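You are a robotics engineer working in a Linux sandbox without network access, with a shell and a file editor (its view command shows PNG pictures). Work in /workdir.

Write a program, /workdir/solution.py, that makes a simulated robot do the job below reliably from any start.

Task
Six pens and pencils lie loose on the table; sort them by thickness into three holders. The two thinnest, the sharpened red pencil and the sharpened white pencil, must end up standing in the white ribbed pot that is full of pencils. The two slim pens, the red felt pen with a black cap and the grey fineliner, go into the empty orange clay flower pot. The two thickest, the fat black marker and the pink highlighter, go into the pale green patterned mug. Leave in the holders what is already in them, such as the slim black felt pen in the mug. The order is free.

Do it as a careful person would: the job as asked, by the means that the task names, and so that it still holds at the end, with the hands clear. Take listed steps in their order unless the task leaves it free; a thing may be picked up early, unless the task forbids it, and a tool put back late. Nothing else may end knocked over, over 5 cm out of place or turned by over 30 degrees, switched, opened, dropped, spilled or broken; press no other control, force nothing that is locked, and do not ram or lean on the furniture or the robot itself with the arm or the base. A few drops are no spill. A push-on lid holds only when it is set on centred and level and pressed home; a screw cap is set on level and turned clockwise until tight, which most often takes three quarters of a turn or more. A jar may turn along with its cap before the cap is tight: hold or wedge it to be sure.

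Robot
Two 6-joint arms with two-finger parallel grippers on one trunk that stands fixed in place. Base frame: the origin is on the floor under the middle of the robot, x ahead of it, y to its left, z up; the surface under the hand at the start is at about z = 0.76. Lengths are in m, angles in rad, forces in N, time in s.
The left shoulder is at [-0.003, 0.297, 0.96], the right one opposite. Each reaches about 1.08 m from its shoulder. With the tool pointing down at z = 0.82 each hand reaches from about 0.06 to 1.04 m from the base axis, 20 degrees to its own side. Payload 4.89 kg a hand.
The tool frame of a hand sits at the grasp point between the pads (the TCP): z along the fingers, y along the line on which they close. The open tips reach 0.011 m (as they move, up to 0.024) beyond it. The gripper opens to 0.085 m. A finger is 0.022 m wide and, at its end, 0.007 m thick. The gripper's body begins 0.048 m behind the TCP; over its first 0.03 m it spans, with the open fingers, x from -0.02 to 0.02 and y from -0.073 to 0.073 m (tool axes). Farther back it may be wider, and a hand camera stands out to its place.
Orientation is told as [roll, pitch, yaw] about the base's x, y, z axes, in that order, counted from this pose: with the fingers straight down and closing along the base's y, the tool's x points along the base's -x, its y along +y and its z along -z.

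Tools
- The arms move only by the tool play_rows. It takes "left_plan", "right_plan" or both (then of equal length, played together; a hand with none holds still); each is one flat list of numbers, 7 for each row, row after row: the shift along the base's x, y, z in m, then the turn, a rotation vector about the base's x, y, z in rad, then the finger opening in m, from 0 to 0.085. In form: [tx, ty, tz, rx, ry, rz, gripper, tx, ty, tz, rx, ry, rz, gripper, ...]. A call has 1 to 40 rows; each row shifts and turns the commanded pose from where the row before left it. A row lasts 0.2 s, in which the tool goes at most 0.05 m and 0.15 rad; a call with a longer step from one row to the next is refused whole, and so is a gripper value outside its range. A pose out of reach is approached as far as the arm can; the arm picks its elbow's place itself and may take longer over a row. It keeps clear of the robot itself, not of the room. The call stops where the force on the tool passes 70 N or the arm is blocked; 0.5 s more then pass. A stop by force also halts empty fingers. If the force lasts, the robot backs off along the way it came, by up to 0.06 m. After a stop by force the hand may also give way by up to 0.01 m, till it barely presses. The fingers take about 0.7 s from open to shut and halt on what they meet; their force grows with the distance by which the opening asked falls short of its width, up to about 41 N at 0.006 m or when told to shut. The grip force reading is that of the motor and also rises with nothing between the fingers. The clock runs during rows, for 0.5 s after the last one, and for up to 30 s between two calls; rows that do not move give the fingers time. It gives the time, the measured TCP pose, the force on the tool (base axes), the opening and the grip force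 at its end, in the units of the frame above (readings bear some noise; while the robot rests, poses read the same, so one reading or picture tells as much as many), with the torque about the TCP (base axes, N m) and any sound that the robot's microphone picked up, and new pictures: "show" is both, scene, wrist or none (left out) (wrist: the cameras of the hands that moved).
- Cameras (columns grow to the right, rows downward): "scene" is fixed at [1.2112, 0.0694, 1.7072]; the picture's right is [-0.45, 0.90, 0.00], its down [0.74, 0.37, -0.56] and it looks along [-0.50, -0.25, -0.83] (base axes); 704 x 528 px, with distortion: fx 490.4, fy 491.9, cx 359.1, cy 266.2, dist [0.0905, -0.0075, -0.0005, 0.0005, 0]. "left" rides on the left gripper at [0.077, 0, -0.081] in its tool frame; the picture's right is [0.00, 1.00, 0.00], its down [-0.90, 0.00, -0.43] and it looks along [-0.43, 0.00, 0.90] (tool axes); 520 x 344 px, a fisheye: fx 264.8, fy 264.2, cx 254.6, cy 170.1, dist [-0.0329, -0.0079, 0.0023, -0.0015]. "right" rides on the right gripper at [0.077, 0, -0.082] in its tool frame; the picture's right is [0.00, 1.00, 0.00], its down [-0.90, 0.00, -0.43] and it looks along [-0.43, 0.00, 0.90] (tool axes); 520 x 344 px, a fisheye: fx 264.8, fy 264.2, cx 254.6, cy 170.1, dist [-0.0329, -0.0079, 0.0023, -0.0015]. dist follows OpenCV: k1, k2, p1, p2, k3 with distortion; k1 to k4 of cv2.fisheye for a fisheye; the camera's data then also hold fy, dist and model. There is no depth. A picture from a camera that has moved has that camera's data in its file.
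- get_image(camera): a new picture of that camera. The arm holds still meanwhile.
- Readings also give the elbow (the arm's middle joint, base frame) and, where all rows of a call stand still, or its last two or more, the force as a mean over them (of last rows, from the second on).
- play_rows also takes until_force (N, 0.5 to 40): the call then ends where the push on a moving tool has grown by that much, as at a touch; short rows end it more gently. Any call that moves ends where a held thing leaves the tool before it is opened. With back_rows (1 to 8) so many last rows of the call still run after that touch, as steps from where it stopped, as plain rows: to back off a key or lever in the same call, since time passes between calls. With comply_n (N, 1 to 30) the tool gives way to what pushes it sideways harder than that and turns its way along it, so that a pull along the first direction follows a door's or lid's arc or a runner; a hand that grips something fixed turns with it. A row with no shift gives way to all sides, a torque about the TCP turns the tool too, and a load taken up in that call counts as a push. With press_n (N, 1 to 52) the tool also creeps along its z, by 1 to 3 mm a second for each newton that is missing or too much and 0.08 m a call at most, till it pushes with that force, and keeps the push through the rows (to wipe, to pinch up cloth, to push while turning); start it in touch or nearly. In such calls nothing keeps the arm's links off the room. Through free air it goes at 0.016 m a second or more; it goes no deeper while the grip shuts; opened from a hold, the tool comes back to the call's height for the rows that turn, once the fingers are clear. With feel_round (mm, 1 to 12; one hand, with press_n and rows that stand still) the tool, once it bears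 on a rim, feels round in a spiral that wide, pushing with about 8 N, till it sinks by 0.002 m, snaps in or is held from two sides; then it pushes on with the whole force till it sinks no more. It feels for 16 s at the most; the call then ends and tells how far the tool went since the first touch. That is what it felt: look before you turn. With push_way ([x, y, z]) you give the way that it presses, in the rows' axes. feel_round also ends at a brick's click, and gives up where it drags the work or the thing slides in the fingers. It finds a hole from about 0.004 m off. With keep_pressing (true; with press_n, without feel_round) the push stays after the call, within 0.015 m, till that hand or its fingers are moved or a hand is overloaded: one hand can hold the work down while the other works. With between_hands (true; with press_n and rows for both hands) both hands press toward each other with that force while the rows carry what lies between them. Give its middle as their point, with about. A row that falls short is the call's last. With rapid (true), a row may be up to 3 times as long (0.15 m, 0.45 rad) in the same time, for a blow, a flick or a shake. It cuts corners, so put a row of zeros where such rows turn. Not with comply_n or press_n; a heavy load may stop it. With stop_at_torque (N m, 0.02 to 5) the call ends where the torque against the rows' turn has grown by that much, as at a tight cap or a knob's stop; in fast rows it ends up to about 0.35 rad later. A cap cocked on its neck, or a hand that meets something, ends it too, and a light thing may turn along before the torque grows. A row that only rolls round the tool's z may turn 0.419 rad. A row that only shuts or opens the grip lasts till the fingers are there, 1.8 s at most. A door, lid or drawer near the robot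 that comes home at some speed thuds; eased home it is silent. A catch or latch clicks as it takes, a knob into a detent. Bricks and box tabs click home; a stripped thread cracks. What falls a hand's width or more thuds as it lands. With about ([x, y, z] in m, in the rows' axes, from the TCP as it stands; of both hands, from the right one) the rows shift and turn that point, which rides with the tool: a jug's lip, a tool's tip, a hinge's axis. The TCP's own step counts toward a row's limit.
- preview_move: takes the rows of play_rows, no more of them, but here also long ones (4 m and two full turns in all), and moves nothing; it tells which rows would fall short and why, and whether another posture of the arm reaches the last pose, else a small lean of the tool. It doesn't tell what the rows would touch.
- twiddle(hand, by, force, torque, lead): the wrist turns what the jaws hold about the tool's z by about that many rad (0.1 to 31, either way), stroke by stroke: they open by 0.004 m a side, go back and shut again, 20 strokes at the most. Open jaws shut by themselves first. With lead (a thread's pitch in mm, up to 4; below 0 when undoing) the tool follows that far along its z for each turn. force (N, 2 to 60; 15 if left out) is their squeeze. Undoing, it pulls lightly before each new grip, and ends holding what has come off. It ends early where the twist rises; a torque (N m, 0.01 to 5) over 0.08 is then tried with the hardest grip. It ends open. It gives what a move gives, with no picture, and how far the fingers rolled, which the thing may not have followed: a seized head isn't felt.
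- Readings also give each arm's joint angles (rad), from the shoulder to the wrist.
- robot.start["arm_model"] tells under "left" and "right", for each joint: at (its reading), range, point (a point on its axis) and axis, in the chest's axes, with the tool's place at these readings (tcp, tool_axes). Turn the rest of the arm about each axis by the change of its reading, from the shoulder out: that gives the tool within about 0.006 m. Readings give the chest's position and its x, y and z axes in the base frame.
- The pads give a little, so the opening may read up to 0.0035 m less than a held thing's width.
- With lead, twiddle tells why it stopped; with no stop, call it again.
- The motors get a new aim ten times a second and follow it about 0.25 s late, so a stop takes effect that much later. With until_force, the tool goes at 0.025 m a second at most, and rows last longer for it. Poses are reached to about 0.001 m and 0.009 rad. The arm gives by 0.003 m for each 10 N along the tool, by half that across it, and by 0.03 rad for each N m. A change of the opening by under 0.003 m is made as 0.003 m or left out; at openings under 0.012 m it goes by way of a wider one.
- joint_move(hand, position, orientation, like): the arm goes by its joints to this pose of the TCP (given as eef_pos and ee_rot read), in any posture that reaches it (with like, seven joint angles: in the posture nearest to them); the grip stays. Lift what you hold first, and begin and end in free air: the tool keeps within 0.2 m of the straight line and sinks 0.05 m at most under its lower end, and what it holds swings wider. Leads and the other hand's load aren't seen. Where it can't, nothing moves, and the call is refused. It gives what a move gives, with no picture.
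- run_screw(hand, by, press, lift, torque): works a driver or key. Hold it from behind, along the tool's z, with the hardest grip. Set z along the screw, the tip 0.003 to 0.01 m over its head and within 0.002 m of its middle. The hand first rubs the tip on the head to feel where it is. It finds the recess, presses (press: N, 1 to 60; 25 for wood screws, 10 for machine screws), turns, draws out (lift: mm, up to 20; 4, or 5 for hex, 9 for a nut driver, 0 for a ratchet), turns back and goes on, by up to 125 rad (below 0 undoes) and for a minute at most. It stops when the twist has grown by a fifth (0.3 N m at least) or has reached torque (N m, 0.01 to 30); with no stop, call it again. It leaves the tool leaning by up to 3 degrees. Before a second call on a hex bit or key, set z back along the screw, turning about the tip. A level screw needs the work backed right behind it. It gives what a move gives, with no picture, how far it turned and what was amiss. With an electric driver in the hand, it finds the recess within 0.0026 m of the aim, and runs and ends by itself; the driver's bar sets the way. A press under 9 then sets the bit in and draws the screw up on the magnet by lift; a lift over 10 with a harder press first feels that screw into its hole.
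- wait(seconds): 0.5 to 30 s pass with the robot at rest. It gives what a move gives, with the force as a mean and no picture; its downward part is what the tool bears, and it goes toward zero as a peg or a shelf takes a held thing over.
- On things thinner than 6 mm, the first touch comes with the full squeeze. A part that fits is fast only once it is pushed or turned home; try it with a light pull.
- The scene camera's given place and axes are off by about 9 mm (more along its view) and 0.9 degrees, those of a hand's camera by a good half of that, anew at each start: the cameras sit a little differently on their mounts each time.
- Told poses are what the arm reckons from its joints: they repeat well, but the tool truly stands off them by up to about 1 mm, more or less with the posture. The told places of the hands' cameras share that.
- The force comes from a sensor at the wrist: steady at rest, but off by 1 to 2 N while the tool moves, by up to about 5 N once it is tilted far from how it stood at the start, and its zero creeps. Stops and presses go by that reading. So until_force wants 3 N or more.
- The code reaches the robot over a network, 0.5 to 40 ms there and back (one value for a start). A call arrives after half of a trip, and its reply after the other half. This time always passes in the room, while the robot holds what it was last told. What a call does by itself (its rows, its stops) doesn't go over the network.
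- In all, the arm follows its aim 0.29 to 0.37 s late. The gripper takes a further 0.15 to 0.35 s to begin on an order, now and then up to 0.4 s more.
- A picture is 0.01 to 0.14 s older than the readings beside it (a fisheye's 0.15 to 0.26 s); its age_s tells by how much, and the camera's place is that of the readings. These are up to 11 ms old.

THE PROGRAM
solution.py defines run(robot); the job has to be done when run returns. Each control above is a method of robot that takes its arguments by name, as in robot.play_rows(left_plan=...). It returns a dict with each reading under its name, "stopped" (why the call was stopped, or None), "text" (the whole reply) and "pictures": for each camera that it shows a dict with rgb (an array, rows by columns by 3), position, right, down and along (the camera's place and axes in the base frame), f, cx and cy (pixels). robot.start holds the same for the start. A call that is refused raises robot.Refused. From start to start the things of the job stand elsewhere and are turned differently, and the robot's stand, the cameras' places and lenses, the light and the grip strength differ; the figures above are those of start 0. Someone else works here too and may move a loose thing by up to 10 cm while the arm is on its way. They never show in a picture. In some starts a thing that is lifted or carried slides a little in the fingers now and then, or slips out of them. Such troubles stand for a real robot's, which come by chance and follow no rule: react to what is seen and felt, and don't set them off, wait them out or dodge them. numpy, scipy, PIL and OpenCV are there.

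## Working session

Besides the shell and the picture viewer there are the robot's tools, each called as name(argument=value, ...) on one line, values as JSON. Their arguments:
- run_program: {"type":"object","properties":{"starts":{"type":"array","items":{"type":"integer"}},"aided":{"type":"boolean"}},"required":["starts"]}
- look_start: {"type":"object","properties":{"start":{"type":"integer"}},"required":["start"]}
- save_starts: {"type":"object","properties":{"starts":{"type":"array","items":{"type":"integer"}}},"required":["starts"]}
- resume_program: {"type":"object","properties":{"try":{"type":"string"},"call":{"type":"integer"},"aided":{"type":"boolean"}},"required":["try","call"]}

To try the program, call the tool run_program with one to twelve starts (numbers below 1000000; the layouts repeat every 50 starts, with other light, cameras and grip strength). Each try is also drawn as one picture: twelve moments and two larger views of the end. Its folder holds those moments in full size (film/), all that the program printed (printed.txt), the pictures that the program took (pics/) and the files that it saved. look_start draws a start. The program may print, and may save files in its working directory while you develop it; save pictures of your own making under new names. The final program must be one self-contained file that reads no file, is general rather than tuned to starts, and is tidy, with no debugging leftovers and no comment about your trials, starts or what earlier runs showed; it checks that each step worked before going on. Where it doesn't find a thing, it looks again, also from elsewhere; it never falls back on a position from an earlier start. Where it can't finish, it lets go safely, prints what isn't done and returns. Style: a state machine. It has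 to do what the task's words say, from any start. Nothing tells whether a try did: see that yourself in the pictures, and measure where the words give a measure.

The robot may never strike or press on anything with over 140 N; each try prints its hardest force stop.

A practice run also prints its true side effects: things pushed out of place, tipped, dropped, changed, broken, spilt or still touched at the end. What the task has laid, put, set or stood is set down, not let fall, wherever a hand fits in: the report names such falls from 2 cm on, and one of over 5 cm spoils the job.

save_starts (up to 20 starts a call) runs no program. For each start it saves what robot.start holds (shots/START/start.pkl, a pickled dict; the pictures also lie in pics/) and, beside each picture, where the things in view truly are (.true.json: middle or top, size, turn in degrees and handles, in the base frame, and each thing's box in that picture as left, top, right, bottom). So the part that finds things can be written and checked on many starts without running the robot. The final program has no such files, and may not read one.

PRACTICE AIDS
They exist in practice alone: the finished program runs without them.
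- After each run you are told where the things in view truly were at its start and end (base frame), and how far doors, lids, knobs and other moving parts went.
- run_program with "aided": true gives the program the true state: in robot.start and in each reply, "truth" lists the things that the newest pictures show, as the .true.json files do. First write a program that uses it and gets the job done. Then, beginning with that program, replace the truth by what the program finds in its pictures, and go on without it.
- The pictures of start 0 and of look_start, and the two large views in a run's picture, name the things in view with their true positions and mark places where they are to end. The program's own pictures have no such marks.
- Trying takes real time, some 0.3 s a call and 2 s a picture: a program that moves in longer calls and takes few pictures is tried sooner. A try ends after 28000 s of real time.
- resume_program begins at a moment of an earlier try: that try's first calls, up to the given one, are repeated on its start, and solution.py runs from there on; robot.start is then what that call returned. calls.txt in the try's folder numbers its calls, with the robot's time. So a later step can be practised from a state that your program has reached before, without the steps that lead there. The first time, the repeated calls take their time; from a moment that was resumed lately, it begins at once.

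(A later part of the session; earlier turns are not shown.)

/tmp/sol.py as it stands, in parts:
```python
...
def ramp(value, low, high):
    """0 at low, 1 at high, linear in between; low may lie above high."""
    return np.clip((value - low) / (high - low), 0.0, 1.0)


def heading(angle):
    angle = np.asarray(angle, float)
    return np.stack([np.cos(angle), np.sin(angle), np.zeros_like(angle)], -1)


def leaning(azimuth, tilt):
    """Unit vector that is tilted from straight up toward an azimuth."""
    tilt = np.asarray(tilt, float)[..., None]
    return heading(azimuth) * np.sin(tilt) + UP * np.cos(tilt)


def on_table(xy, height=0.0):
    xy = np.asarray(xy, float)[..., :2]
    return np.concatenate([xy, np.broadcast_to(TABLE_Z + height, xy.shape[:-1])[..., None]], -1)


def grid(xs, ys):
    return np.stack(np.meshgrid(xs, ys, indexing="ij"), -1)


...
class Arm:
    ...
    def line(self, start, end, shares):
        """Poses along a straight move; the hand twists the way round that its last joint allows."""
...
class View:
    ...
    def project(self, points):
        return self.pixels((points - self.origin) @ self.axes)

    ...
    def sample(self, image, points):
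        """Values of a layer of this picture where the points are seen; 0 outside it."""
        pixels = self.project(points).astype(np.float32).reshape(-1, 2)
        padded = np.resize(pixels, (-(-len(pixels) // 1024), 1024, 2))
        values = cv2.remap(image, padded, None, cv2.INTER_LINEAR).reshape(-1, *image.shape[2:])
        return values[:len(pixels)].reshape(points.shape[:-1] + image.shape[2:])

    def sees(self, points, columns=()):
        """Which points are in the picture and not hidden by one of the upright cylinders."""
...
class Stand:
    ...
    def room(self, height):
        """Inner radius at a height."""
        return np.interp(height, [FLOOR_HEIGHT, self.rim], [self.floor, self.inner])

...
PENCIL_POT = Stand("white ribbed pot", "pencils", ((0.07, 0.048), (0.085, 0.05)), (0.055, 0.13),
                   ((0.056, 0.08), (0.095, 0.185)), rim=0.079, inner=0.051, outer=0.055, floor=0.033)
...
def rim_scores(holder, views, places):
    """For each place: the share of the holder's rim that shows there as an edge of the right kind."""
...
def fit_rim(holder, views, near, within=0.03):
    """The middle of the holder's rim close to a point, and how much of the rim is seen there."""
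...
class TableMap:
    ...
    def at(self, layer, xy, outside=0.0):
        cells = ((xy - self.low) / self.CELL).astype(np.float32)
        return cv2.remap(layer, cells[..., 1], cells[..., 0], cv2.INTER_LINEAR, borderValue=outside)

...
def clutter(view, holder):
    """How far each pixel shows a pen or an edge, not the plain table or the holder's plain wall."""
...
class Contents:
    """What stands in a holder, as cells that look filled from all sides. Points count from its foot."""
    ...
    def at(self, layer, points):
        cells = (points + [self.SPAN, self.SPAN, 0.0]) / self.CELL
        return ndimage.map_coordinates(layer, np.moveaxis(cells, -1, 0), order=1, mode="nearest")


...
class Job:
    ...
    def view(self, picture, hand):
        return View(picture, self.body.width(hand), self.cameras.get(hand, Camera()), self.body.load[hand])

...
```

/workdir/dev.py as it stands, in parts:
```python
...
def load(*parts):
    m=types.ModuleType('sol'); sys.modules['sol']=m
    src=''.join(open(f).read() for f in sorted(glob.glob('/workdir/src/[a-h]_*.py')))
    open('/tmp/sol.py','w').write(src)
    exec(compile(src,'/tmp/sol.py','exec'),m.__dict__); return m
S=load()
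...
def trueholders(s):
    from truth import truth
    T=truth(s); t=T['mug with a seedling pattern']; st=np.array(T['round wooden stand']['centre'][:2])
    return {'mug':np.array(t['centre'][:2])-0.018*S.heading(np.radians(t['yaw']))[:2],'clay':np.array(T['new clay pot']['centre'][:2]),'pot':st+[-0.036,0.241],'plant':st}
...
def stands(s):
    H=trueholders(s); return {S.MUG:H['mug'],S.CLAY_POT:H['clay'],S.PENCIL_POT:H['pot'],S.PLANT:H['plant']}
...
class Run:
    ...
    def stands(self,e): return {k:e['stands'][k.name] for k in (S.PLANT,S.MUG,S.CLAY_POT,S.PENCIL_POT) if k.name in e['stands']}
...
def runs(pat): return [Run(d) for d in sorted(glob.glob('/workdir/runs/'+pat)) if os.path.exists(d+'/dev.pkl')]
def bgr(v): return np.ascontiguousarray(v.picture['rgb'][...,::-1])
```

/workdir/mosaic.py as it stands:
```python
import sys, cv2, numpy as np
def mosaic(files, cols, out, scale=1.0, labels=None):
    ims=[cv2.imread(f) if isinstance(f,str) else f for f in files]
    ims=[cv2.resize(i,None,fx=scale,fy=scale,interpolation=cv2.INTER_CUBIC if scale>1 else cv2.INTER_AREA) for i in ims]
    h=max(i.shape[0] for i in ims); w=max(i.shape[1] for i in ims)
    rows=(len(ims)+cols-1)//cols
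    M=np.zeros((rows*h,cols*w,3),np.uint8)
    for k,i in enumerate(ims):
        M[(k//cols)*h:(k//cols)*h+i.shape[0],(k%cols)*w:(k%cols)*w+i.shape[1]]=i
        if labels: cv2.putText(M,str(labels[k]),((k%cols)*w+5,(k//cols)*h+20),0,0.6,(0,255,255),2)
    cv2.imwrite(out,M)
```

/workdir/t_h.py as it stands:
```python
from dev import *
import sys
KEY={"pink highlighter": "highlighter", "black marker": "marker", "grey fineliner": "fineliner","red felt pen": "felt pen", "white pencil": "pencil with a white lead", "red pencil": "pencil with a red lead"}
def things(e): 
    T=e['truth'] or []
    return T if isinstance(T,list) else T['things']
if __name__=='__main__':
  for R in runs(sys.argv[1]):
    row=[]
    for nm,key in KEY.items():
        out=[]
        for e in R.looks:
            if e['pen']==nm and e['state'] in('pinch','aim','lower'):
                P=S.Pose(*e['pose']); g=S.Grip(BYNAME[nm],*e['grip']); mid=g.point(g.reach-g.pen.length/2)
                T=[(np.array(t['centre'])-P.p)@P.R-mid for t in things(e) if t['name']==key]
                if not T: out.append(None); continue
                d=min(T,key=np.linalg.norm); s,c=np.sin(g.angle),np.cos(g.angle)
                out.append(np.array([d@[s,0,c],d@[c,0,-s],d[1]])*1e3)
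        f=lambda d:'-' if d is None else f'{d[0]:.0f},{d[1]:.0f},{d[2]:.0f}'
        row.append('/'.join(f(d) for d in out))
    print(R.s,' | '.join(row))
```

View /workdir/v/x.png

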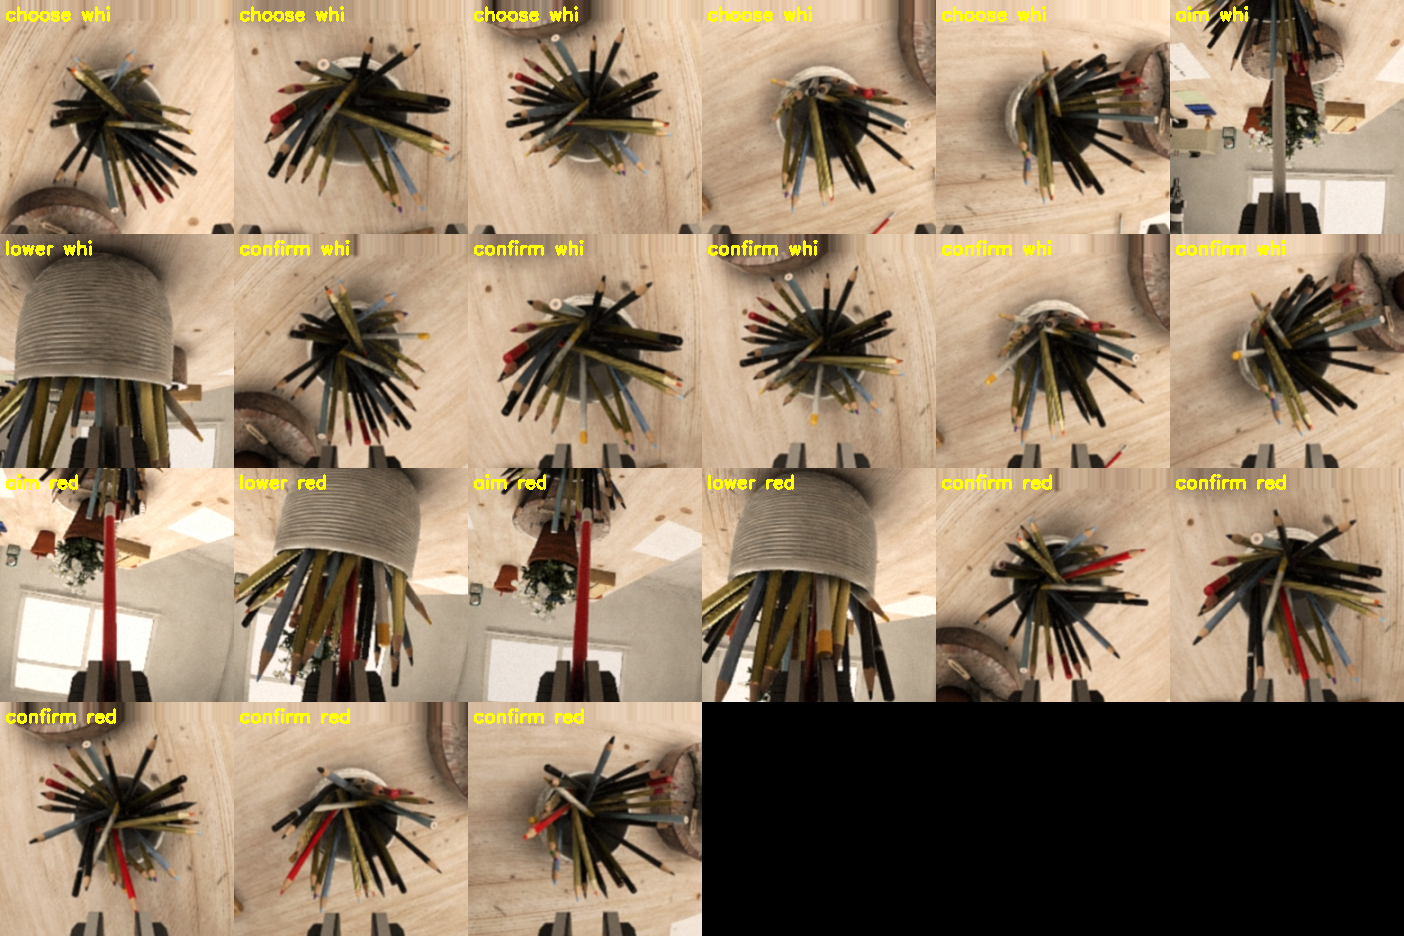

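```bash
cd /workdir; cat > t_x.py <<'E'
from dev import *
import json
from t_h import things
P={}
for s in range(40):
    H=trueholders(s)
    for c in ['scene','left','right']:
        for t in json.load(open(f'shots/{s}/pics/000_{c}.true.json'))['things']:
            d=np.array(t['centre'])-[*H['pot'],.76]
            if np.hypot(d[0],d[1])<0.09 and ('pencil' in t['name']): P.setdefault(t['name'],[]).append((d,t))
for R in runs('009*'):
    H=trueholders(R.s)
    for e in R.looks:
        if e['state']=='choose' and e['pen']=='white pencil':
            for t in things(e):
                d=np.array(t['centre'])-[*H['pot'],.76]
                if np.hypot(d[0],d[1])<0.09 and ('pencil' in t['name']): P.setdefault(t['name'],[]).append((d,t))
for k,v in P.items():
    D=np.array([a for a,_ in v])*1e3; print(k,len(v),np.round(np.median(D,0),1),np.round(D.std(0),1),v[0][1]['size'],v[0][1].get('yaw'),[x for x in v[0][1] if x not in('name','centre','size','yaw')])
print(v[0][1])
pickle.dump(P,open('potp.pkl','wb'))
E
python t_x.py
```

```text
Traceback (most recent call last):
  File "/workdir/t_x.py", line 9, in <module>
    d=np.array(t['centre'])-[*H['pot'],.76]
               ~^^^^^^^^^^
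KeyError: 'centre'
```

```bash
cd /workdir; sed -i "s/d=np.array(t\['centre'\])/d=np.array(t.get('centre',[9,9,9]))/" t_x.py; python t_x.py; cat truth.py | head -20
```

```text
pencil with a black lead 65 [-37. -20.  74.] [0. 0. 0.] [0.15, 0.007, 0.007] 9.0 ['tilt', 'foot_top_z', 'box']
pencil with a sky blue lead 45 [-29.  36.  83.] [0. 0. 0.] [0.16, 0.007, 0.007] 131.0 ['tilt', 'foot_top_z', 'box']
pencil with a dark grey lead 35 [-35. -11.  65.] [0. 0. 0.] [0.134, 0.007, 0.007] 13.0 ['tilt', 'foot_top_z', 'box']
pencil with a violet lead 36 [-22.  40.  82.] [0. 0. 0.] [0.154, 0.007, 0.007] 112.0 ['tilt', 'foot_top_z', 'box']
hb graphite pencil 45 [-24. -38.  79.] [0. 0. 0.] [0.165, 0.007, 0.007] -130.0 ['tilt', 'foot_top_z', 'box']
nine-b graphite pencil 6 [-32.  -1.  65.] [0. 0. 0.] [0.149, 0.008, 0.008] -166.0 ['tilt', 'foot_top_z', 'box']
pencil with a light blue lead 15 [-27.  19.  67.] [0.  0.4 0. ] [0.16, 0.007, 0.007] 167.0 ['tilt', 'foot_top_z', 'box']
pencil with a pale grey lead 32 [  3. -47.  86.] [0. 0. 0.] [0.162, 0.007, 0.007] 99.0 ['tilt', 'foot_top_z']
two-b graphite pencil 35 [ 33. -34.  87.] [0. 0. 0.] [0.162, 0.007, 0.007] 136.0 ['tilt', 'foot_top_z']
pencil with a navy lead 11 [ 15. -46.  84.] [0. 0. 0.] [0.163, 0.007, 0.007] -75.0 ['tilt', 'foot_top_z']
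charcoal pencil 38 [47. -7. 87.] [0.  0.5 0. ] [0.162, 0.007, 0.007] -168.0 ['tilt', 'foot_top_z']
pencil with a green lead 19 [-4. 45. 78.] [0. 0. 0.] [0.149, 0.007, 0.007] 153.0 ['tilt', 'foot_top_z']
ebony graphite pencil 13 [ 39. -27.  90.] [0. 0. 0.] [0.166, 0.008, 0.008] -36.0 ['tilt', 'foot_top_z']
pencil with an orange lead 1 [-21.  13.  66.] [0. 0. 0.] [0.165, 0.007, 0.007] 171.0 ['tilt', 'foot_top_z']
pencil with a slate grey lead 10 [ 37. -15.  84.] [0. 0. 0.] [0.158, 0.008, 0.008] 13.0 ['tilt', 'foot_top_z']
four-b graphite pencil 8 [ 43. -20.  84.] [0. 0. 0.] [0.157, 0.007, 0.007] -24.0 ['tilt', 'foot_top_z']
eight-b graphite pencil 1 [46.  4. 82.] [0. 0. 0.] [0.152, 0.008, 0.008] 40.0 ['tilt', 'foot_top_z']
pencil with a grey lead 10 [31. 32. 73.] [0.  0.5 0. ] [0.134, 0.007, 0.007] 48.0 ['tilt', 'foot_top_z']
pencil with a brown lead 6 [39. 22. 74.] [0. 0. 0.] [0.134, 0.007, 0.007] 14.0 ['tilt', 'foot_top_z']
pencil with a magenta lead 1 [ 25. -40.  85.] [0. 0. 0.] [0.161, 0.007, 0.007] -58.0 ['tilt', 'foot_top_z']
{'name': 'pencil with a magenta lead', 'centre': [0.874, 0.248, 0.845], 'size': [0.161, 0.007, 0.007], 'yaw': -58.0, 'tilt': 79, 'foot_top_z': [0.766, 0.924]}
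import json, pickle
def truth(s):
    T={}
    for c in ['scene','left','right']:
        for t in json.load(open(f'/workdir/shots/{s}/pics/000_{c}.true.json'))['things']:
            T.setdefault(t['name'],t)
    return T
def start(s): return pickle.load(open(f'/workdir/shots/{s}/start.pkl','rb'))
```

```bash
cd /workdir; cat > potgeo.py <<'E'
from dev import *
P=pickle.load(open('/workdir/potp.pkl','rb'))
def axis(t,origin):
    c=np.array(t['centre'])-origin; L=t['size'][0]; h=S.heading(np.radians(t['yaw'])); e=np.radians(t['tilt'])
    if h[:2]@c[:2]<0: h=-h
    u=h*np.cos(e)+S.UP*np.sin(e); return c-u*L/2,c+u*L/2
SEG={}
for k,v in P.items():
    d,t=v[0]; SEG[k]=axis(t,np.array(t['centre'])-d)
if __name__=='__main__':
    ims=[]
    for z in (0.012,0.03,0.05,0.079,0.11,0.14):
        im=np.full((420,420,3),255,np.uint8); f=lambda p:(int(210+p[0]*2600),int(210-p[1]*2600))
        cv2.circle(im,(210,210),int(2600*S.PENCIL_POT.room(z)),(0,0,0),1)
        for k,(a,b) in SEG.items():
            cv2.line(im,f(a),f(b),(220,220,220),1)
        for k,(a,b) in SEG.items():
            s=(z-a[2])/(b[2]-a[2])
            if -0.02<s<1: cv2.circle(im,f(a+s*(b-a)),9,(0,0,200),-1)
        ims.append(im)
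    mosaic(ims,3,'v/x.png',1,['12','30','50','79','110','140'])
    for k,(a,b) in SEG.items(): print(k[-22:],np.round(a*1e3),np.round(b*1e3),P[k][0][1]['tilt'],P[k][0][1]['foot_top_z'])
E
python potgeo.py
```

```text
ncil with a black lead [ -3. -15.   7.] [-71. -25. 141.] 63 [0.765, 0.902]
l with a sky blue lead [-16.  21.   5.] [-42.  51. 161.] 76 [0.766, 0.92]
 with a dark grey lead [-5. -4.  5.] [-65. -18. 125.] 63 [0.765, 0.886]
cil with a violet lead [-18.  31.   6.] [-26.  49. 158.] 83 [0.766, 0.919]
hb graphite pencil [-18. -30.  -3.] [-30. -46. 161.] 83 [0.765, 0.913]
nine-b graphite pencil [14. 11.  8.] [-78. -13. 122.] 50 [0.765, 0.885]
with a light blue lead [17.  9.  1.] [-71.  29. 133.] 56 [0.765, 0.889]
 with a pale grey lead [  1. -36.   6.] [  5. -58. 166.] 82 [0.766, 0.925]
two-b graphite pencil [ 26. -27.   7.] [ 40. -41. 167.] 83 [0.766, 0.928]
encil with a navy lead [ 10. -27.   5.] [ 20. -65. 163.] 76 [0.766, 0.923]
charcoal pencil [37. -8.  7.] [ 57.  -4. 167.] 83 [0.767, 0.928]
ncil with a green lead [-10.  48.   4.] [  2.  42. 152.] 95 [0.766, 0.911]
ebony graphite pencil [ 32. -22.   7.] [ 46. -32. 173.] 84 [0.766, 0.933]
il with an orange lead [31.  5.  3.] [-73.  21. 129.] 50 [0.765, 0.888]
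with a slate grey lead [ 20. -19.   7.] [ 54. -11. 161.] 77 [0.766, 0.922]
four-b graphite pencil [ 29. -14.   7.] [ 57. -26. 161.] 79 [0.766, 0.922]
ight-b graphite pencil [40. -1.  6.] [ 52.   9. 158.] 84 [0.766, 0.918]
encil with a grey lead [24. 25.  7.] [ 38.  41. 139.] 81 [0.766, 0.9]
ncil with a brown lead [30. 20.  8.] [ 48.  24. 140.] 82 [0.767, 0.901]
il with a magenta lead [ 17. -27.   6.] [ 33. -53. 164.] 79 [0.766, 0.924]
```

View /workdir/v/x.png

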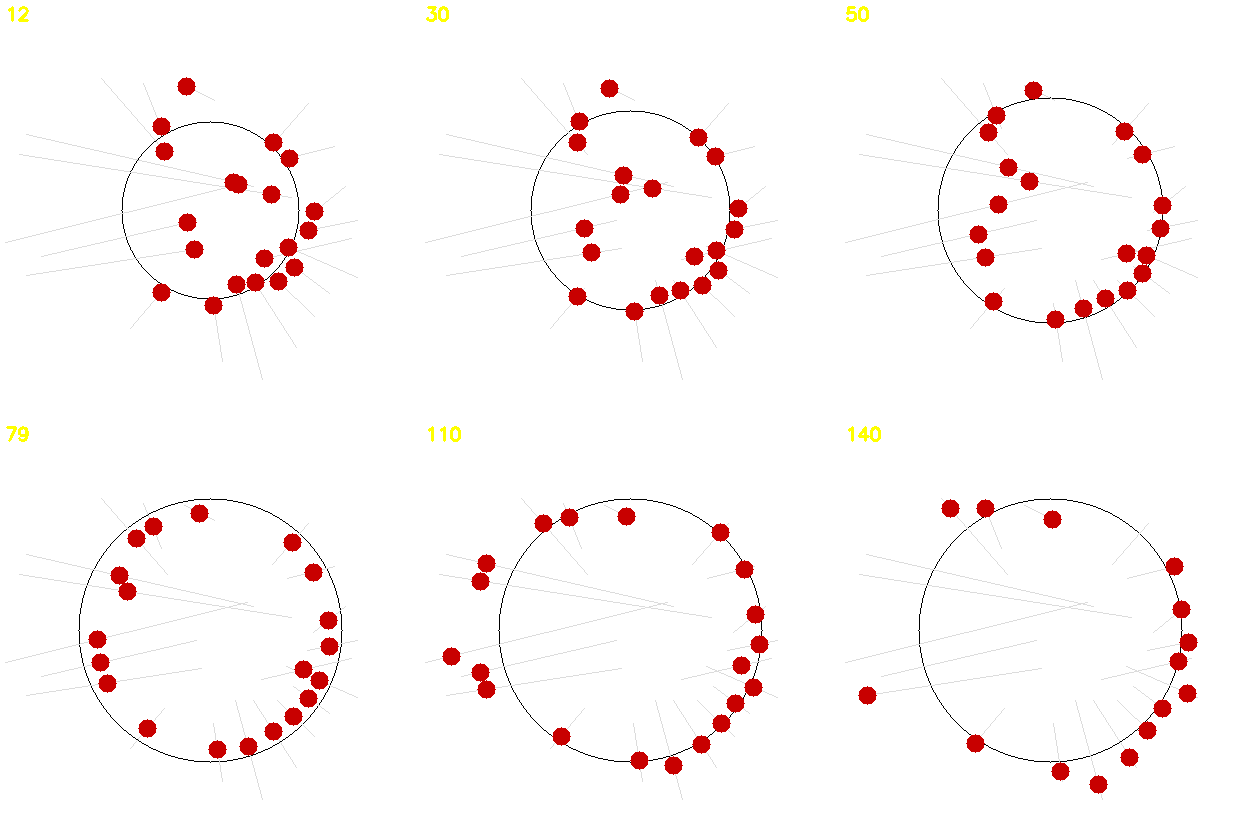

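```bash
cd /workdir; python - <<'E'
s=open('potgeo.py').read()
s=s.replace("e=np.radians(t['tilt'])","H=t['foot_top_z'][1]-t['foot_top_z'][0]; E=np.radians(np.arange(0,88,.25)); e=E[np.argmin(np.abs((L-0.001)*np.sin(E)+0.0035*np.cos(E)-H))]")
s=s.replace("if h[:2]@c[:2]<0: h=-h","if h[:2]@c[:2]<0: h=-h\n    if 0: pass")
s=s.replace("    mosaic(ims,3,'v/x.png',1,['12','30','50','79','110','140'])","""    R=runs('009_start8')[0]; H=trueholders(8)
    for e in [e for e in R.looks if e['state']=='choose' and e['pen']=='white pencil'][:3]:
        v=R.view(e); o=S.on_table(H['pot']); c=v.project(o+0.07*S.UP); im=cv2.resize(cv2.getRectSubPix(bgr(v),(210,210),(float(c[0]),float(c[1]))),None,fx=2,fy=2,interpolation=cv2.INTER_CUBIC)
        for k,(a,b) in SEG.items():
            u=((v.project(o+a+np.linspace(0,1,8)[:,None]*(b-a))-c+104.5)*2).astype(np.int32); cv2.polylines(im,[u],False,(0,255,0),1)
        ims.append(im)
    mosaic(ims,3,'v/x.png',1,['12','30','50','79','110','140','','',''])""")
s=s.replace("    for k,(a,b) in SEG.items(): print(k[-22:]","    for k,(a,b) in []: print(k[-22:]")
open('potgeo.py','w').write(s)
E
python potgeo.py
```

```text
(no output)
```

View /workdir/v/x.png

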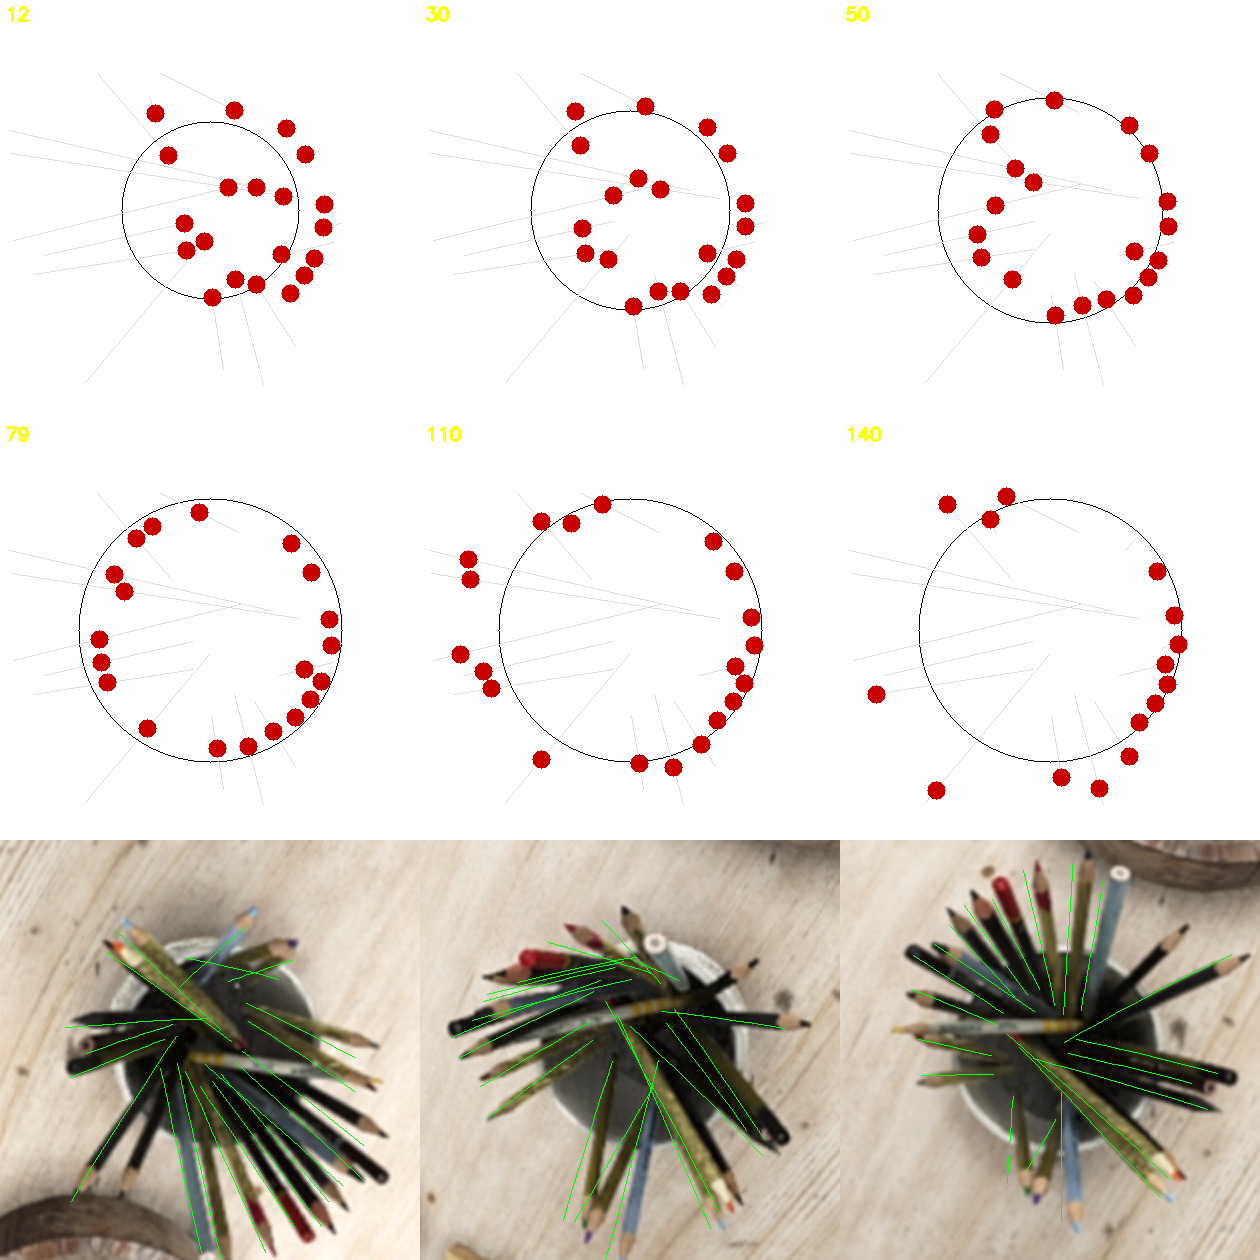

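```bash
cd /workdir; cat > potfit.py <<'E'
from dev import *
P=pickle.load(open('/workdir/potp.pkl','rb'))
V=[]
for R in runs('009*'):
    if R.s not in (8,3,5,12,7): continue
    o=S.on_table(trueholders(R.s)['pot'])
    for e in [e for e in R.looks if e['state']=='choose' and e['pen']=='white pencil'][:5]:
        v=R.view(e); xy=e['stands']['white ribbed pot']; V.append((v,S.on_table(xy),R.s))
    print(R.s,np.round((xy-o[:2])*1e3,1))
SEG={}
for k,v in P.items():
    d,t=v[0]; L=t['size'][0]; H=t['foot_top_z'][1]-t['foot_top_z'][0]
    az0=np.radians(t['yaw']); az0+=np.pi*(S.heading(az0)[:2]@d[:2]<0)
    G=S.grid(az0+np.radians(np.arange(-12,13,1.5)),np.radians(np.arange(3,46,1.))).reshape(-1,2); U=S.leaning(*G.T)
    ok=np.abs(L*U[:,2]+0.002*np.sin(G[:,1])-H)<0.004; U=U[ok]
    st=np.linspace(0.1,0.47,14)*L; pts=d+st[None,:,None]*U[:,None]; past=d+(L/2+np.array([.005,.009]))[None,:,None]*U[:,None]
    C=np.array([w.sample(w.shades,o+pts) for w,o,_ in V]); Pp=np.array([w.sample(w.shades,o+past)[...,0] for w,o,_ in V])
    dev=np.abs(C-np.median(C,0))*[0.5,2,2]
    cost=np.minimum(dev.sum(-1),0.8).mean((0,2))+0.6*S.ramp(C[...,0],-0.6,-0.2)[:,:,:11].mean((0,2))+0.15*S.ramp(Pp,-0.3,-0.8).mean((0,2))
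    u=U[cost.argmin()]; SEG[k]=(d-u*L/2,d+u*L/2)
    print(k[-16:],np.round(SEG[k][0]*1e3).astype(int),round(np.degrees(np.arccos(u[2]))),end=' | ')
pickle.dump(SEG,open('potseg.pkl','wb'))
ims=[]
for z in (0.012,0.04,0.079):
    im=np.full((440,440,3),255,np.uint8); f=lambda p:(int(220+p[0]*2600),int(220-p[1]*2600))
    cv2.circle(im,(220,220),int(2600*S.PENCIL_POT.room(z)),(0,0,0),1)
    for k,(a,b) in SEG.items(): cv2.line(im,f(a),f(b),(200,200,200),1)
    for k,(a,b) in SEG.items():
        s=(z-a[2])/(b[2]-a[2]); cv2.circle(im,f(a+s*(b-a)),9,(0,0,200),-1)
    ims.append(im)
for v,o,s in [x for x in V if x[2]==8][:3]:
    c=v.project(o+0.07*S.UP); im=cv2.resize(cv2.getRectSubPix(bgr(v),(220,220),(float(c[0]),float(c[1]))),None,fx=2,fy=2,interpolation=cv2.INTER_CUBIC)
    im=(255*(im/255)**0.55).astype(np.uint8)
    for k,(a,b) in SEG.items():
        u=((v.project(o+a+np.linspace(0,1,8)[:,None]*(b-a))-c+109.5)*2).astype(np.int32); cv2.polylines(im,[u],False,(0,255,0),1)
    ims.append(im)
mosaic(ims,3,'v/x.png',1)
E
python potfit.py
```

```text
12 [2.  2.5]
3 [3.5 0.5]
5 [ 0.  -0.5]
7 [1.5 2.5]
8 [-1.5  3. ]
ith a black lead [ -2 -20   8] 28 |  a sky blue lead [-8 16  8] 21 | a dark grey lead [-2 -7  7] 30 | th a violet lead [-15  30   6] 9 |  graphite pencil [  0 -13   4] 25 |  graphite pencil [12 14  7] 39 |  light blue lead [22 13  4] 38 | a pale grey lead [  2 -27   7] 14 |  graphite pencil [ 26 -29   6] 6 | with a navy lead [ 11 -21   6] 18 | charcoal pencil [39 -6  6] 6 | ith a green lead [18 39  7] 18 |  graphite pencil [ 34 -22   7] 5 | h an orange lead [34 -2  7] 44 |  slate grey lead [ 21 -20   7] 12 |  graphite pencil [ 31 -11   7] 11 |  graphite pencil [39  0  6] 6 | with a grey lead [29 30  6] 3 | ith a brown lead [30 22  8] 8 | h a magenta lead [ 18 -23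   7] 13 | 
```

View /workdir/v/x.png

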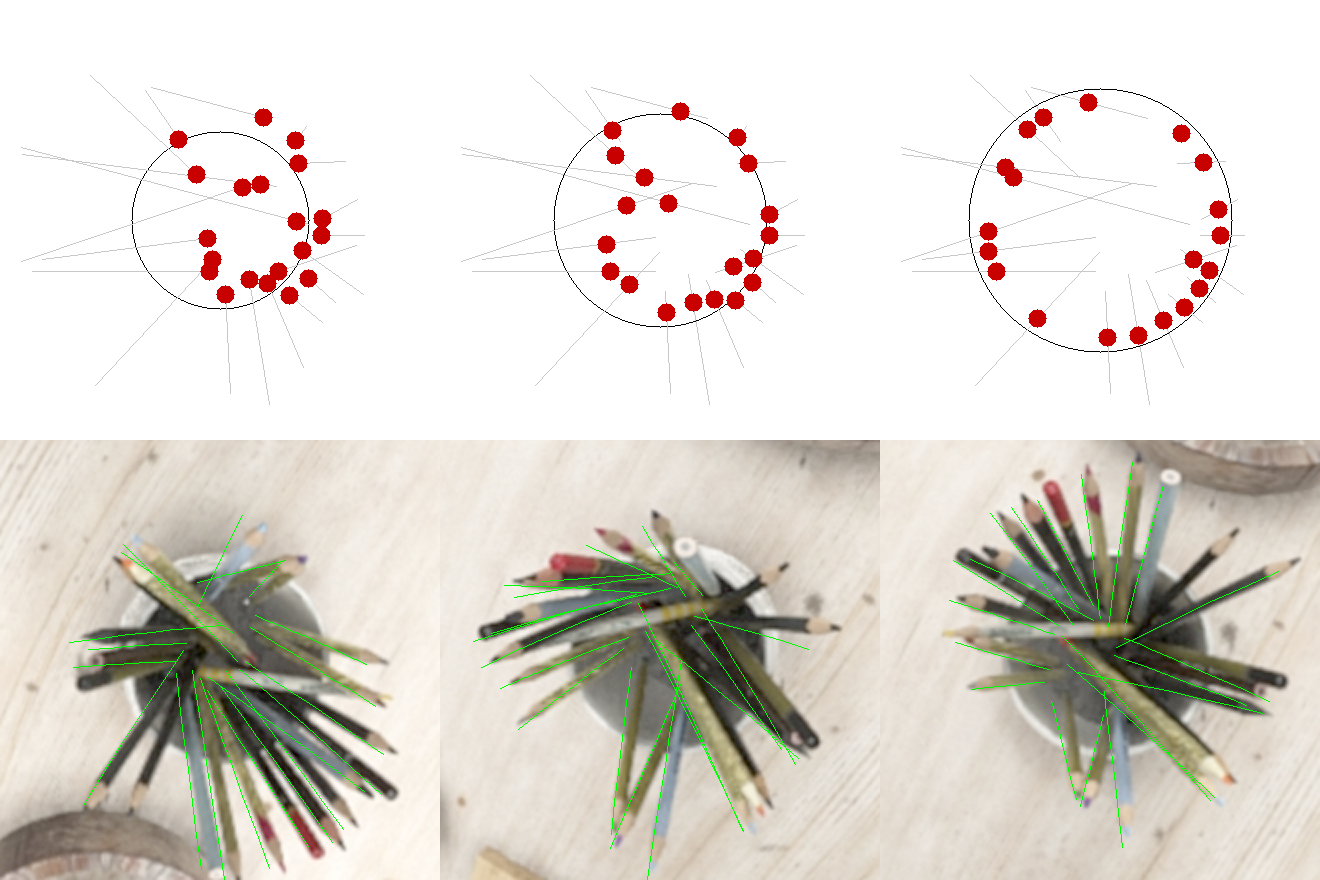

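```bash
cd /workdir; for d in runs/010*; do echo $(basename $d) $(grep -h ' lower ' $d/trace.txt | grep short | sed 's/.*short \([-0-9.]*\).*/\1/') ; done
cat > t_x.py <<'E'
from dev import *
SEG=pickle.load(open('potseg.pkl','rb'))
ims=[]
for R in runs('009*'):
    if R.s not in (8,11): continue
    L=[e for e in R.looks if e['state']=='choose' and e['pen']=='white pencil'][:5]
    xy=[e for e in R.looks if e['state']=='aim' and e['pen']=='white pencil'][0]['stands']['white ribbed pot']
    V=[R.view(e) for e in L]
    import dataclasses; H=dataclasses.replace(S.PENCIL_POT,floor=0.044)
    C=S.Contents(H,xy,V)
    for z in (0.012,0.04,0.079,0.12):
        g=S.grid(np.arange(-.07,.07,.0005),np.arange(-.07,.07,.0005)); F=C.at(C.filled,np.concatenate([g,np.full(g.shape[:2]+(1,),z)],-1))
        im=cv2.cvtColor((255*(1-F.T[::-1])).astype(np.uint8),cv2.COLOR_GRAY2BGR); f=lambda p:(int(140+p[0]*2000),int(140-p[1]*2000))
        cv2.circle(im,(140,140),int(2000*H.room(z)),(0,160,0),1)
        for k,(a,b) in SEG.items():
            s=(z-a[2])/(b[2]-a[2]); cv2.circle(im,f(a+s*(b-a)),7,(0,0,255),1)
        ims.append(im)
    for v in V[:4]:
        c=v.project(S.on_table(xy,.05)); crop=lambda x:cv2.resize(cv2.getRectSubPix(x,(140,140),(float(c[0]),float(c[1]))),None,fx=2,fy=2,interpolation=cv2.INTER_CUBIC)
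        im=(255*(crop(bgr(v))/255)**0.5).astype(np.uint8); cl=crop(S.clutter(v,H))
        cs,_=cv2.findContours((cl<0.5).astype(np.uint8),cv2.RETR_LIST,cv2.CHAIN_APPROX_NONE); cv2.drawContours(im,cs,-1,(0,255,0),1); ims.append(im)
mosaic(ims,4,'v/x.png',1)
E
python t_x.py
```

```text
010_start13 1.3 0.6 3.4 1.6 0.8 -5.2
010_start14 0.0 -0.1 5.2 1.5 0.7 -1.0
010_start15 -2.4 -1.5 0.7 -0.3 3.7 -1.4
010_start16 -2.0 -2.9 -0.4 1.2 1.3 0.3
010_start17 3.2 2.1 3.4 2.5 1.0 -2.7
010_start18 -0.2 -1.0 2.5 -0.8 -1.0 208.8 -4.8
010_start19 0.2 -2.0 -0.9 -0.1 -0.9 -3.3
010_start20 3.1 1.2 3.1 2.8 1.3 -2.3
```

View /workdir/v/x.png

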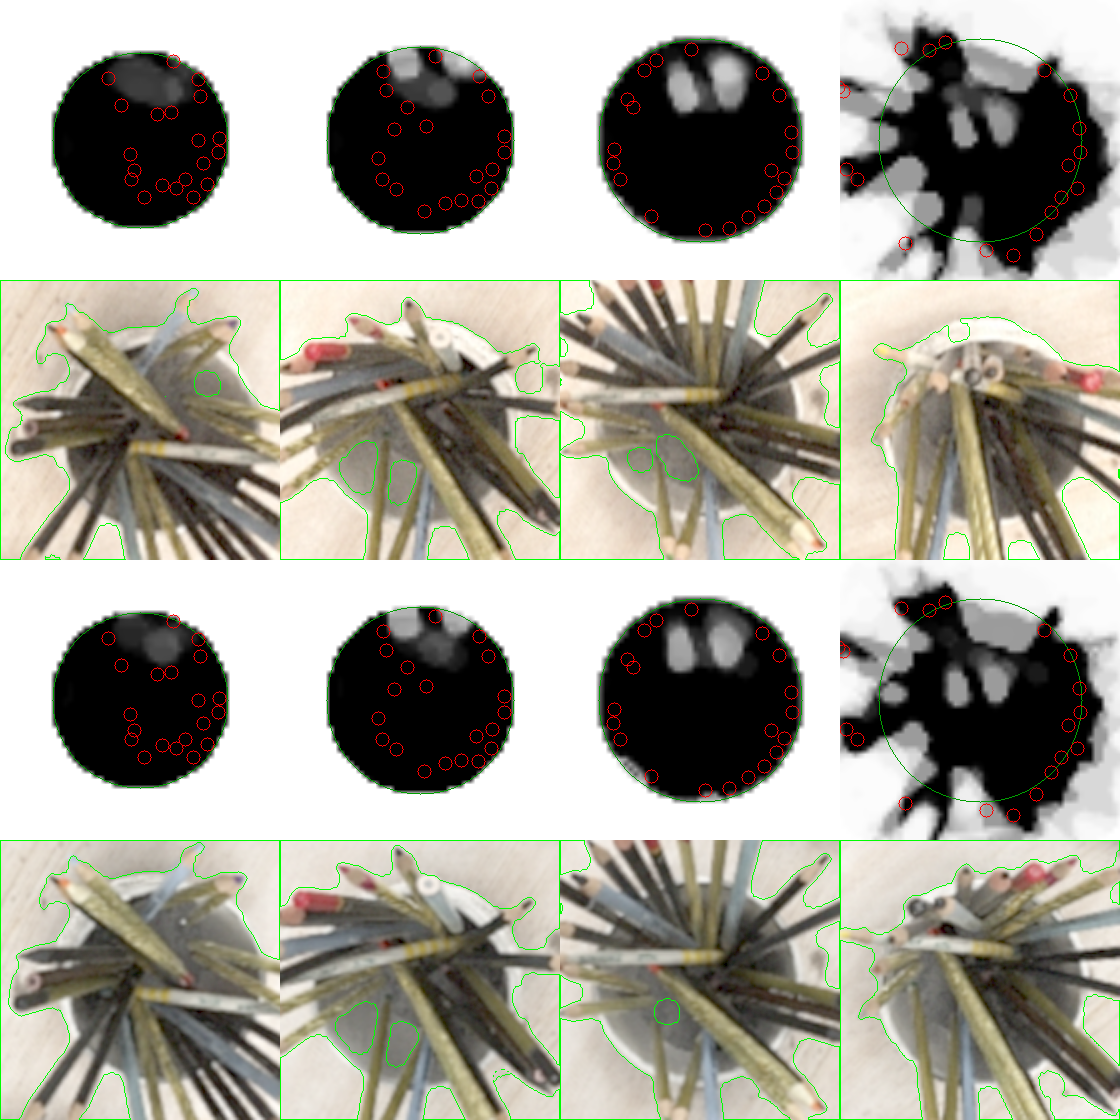

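```bash
cd /workdir; cat > t_x.py <<'E'
from dev import *
sp=S.heading(np.linspace(0,2*np.pi,72,endpoint=False))
for st in ('aim','lower'):
  for pen in S.PENS:
    row=[]
    for R in runs('009*'):
        e=[e for e in R.looks if e['state']==st and e['pen']==pen.name][0]; v=R.view(e); H=pen.holder; xy=R.stands(e)[H]
        seen=v.sees(S.on_table(xy,H.rim)+H.outer*sp).mean()
        f,sc=S.fit_rim(H,[v],xy,0.012)
        far=S.rim_scores(H,[v],xy+np.array([[a,b] for a in np.arange(-.1,.1,.004) for b in np.arange(-.1,.1,.004) if np.hypot(a,b)>0.02])).max()
        row.append(f"{seen:.1f}:{sc:.2f}/{far:.2f}@{np.linalg.norm(f-xy)*1e3:.0f}")
    print(st,pen.name[-7:],' '.join(row))
E
python t_x.py
```

```text
aim lighter 0.7:0.67/0.38@2 0.6:0.52/0.34@4 0.8:0.71/0.33@1 0.6:0.69/0.38@2 0.7:0.62/0.28@4 0.7:0.68/0.34@2 0.8:0.72/0.35@1 0.6:0.56/0.34@1 0.7:0.61/0.35@2 0.7:0.64/0.36@1
aim  marker 0.7:0.69/0.40@3 0.5:0.60/0.34@4 0.6:0.49/0.32@1 0.6:0.58/0.28@1 0.9:0.70/0.28@3 0.9:0.74/0.28@2 0.6:0.64/0.33@2 0.7:0.65/0.29@1 0.9:0.71/0.29@2 0.7:0.65/0.37@3
aim neliner 0.5:0.55/0.16@2 0.5:0.54/0.17@0 0.6:0.59/0.19@1 0.6:0.65/0.18@3 0.5:0.60/0.16@0 0.5:0.58/0.17@3 0.6:0.65/0.15@3 0.5:0.61/0.14@3 0.5:0.55/0.17@2 0.5:0.56/0.17@2
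aim elt pen 0.5:0.57/0.17@3 0.6:0.62/0.20@4 0.6:0.62/0.20@1 0.6:0.60/0.17@2 0.6:0.63/0.19@1 0.6:0.62/0.18@5 0.6:0.59/0.20@2 0.5:0.52/0.15@2 0.6:0.62/0.20@4 0.6:0.64/0.17@1
aim  pencil 0.5:0.32/0.39@7 0.5:0.32/0.34@2 0.5:0.31/0.42@5 0.5:0.30/0.35@4 0.0:0.00/0.20@20 0.5:0.34/0.37@4 0.5:0.37/0.38@3 0.5:0.33/0.38@7 0.5:0.28/0.34@12 0.5:0.32/0.33@7
aim  pencil 0.4:0.26/0.37@7 0.3:0.27/0.35@6 0.0:0.00/0.27@20 0.3:0.25/0.35@3 0.3:0.23/0.38@0 0.3:0.25/0.32@3 0.4:0.32/0.36@4 0.3:0.21/0.39@8 0.6:0.37/0.42@10 0.4:0.29/0.34@9
lower lighter 0.5:0.57/0.38@4 0.4:0.52/0.37@8 0.4:0.56/0.38@2 0.5:0.68/0.40@2 0.4:0.37/0.37@5 0.4:0.58/0.37@1 0.6:0.63/0.27@1 0.4:0.59/0.42@2 0.5:0.63/0.43@2 0.4:0.42/0.38@2
lower  marker 0.7:0.67/0.31@4 0.6:0.63/0.36@6 0.7:0.69/0.35@2 0.7:0.69/0.36@2 0.5:0.43/0.38@6 0.5:0.57/0.34@3 0.7:0.67/0.36@3 0.4:0.60/0.45@3 0.5:0.54/0.40@1 0.6:0.65/0.36@3
lower neliner 0.7:0.38/0.26@3 0.7:0.48/0.21@2 0.7:0.53/0.22@1 0.7:0.50/0.22@1 0.8:0.48/0.27@3 0.7:0.50/0.23@3 0.7:0.48/0.26@2 0.7:0.50/0.23@0 0.7:0.59/0.21@2 0.7:0.43/0.18@4
lower elt pen 0.7:0.41/0.22@6 0.7:0.47/0.19@4 0.7:0.38/0.24@4 0.8:0.53/0.30@1 0.8:0.38/0.28@5 0.7:0.56/0.25@6 0.7:0.48/0.22@2 0.7:0.55/0.24@3 0.7:0.57/0.25@3 0.7:0.50/0.27@3
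lower  pencil 0.9:0.47/0.44@11 0.8:0.50/0.52@14 0.9:0.36/0.50@14 0.9:0.46/0.51@13 0.9:0.17/0.27@5 0.7:0.41/0.40@2 0.8:0.46/0.32@1 0.8:0.49/0.42@2 0.9:0.19/0.37@17 0.8:0.44/0.52@16
lower  pencil 0.9:0.41/0.37@4 0.9:0.46/0.45@6 0.9:0.41/0.48@17 0.9:0.41/0.39@6 0.9:0.33/0.52@17 0.9:0.48/0.35@2 0.9:0.45/0.40@2 0.9:0.45/0.38@4 0.9:0.43/0.38@7 0.9:0.49/0.39@5
```

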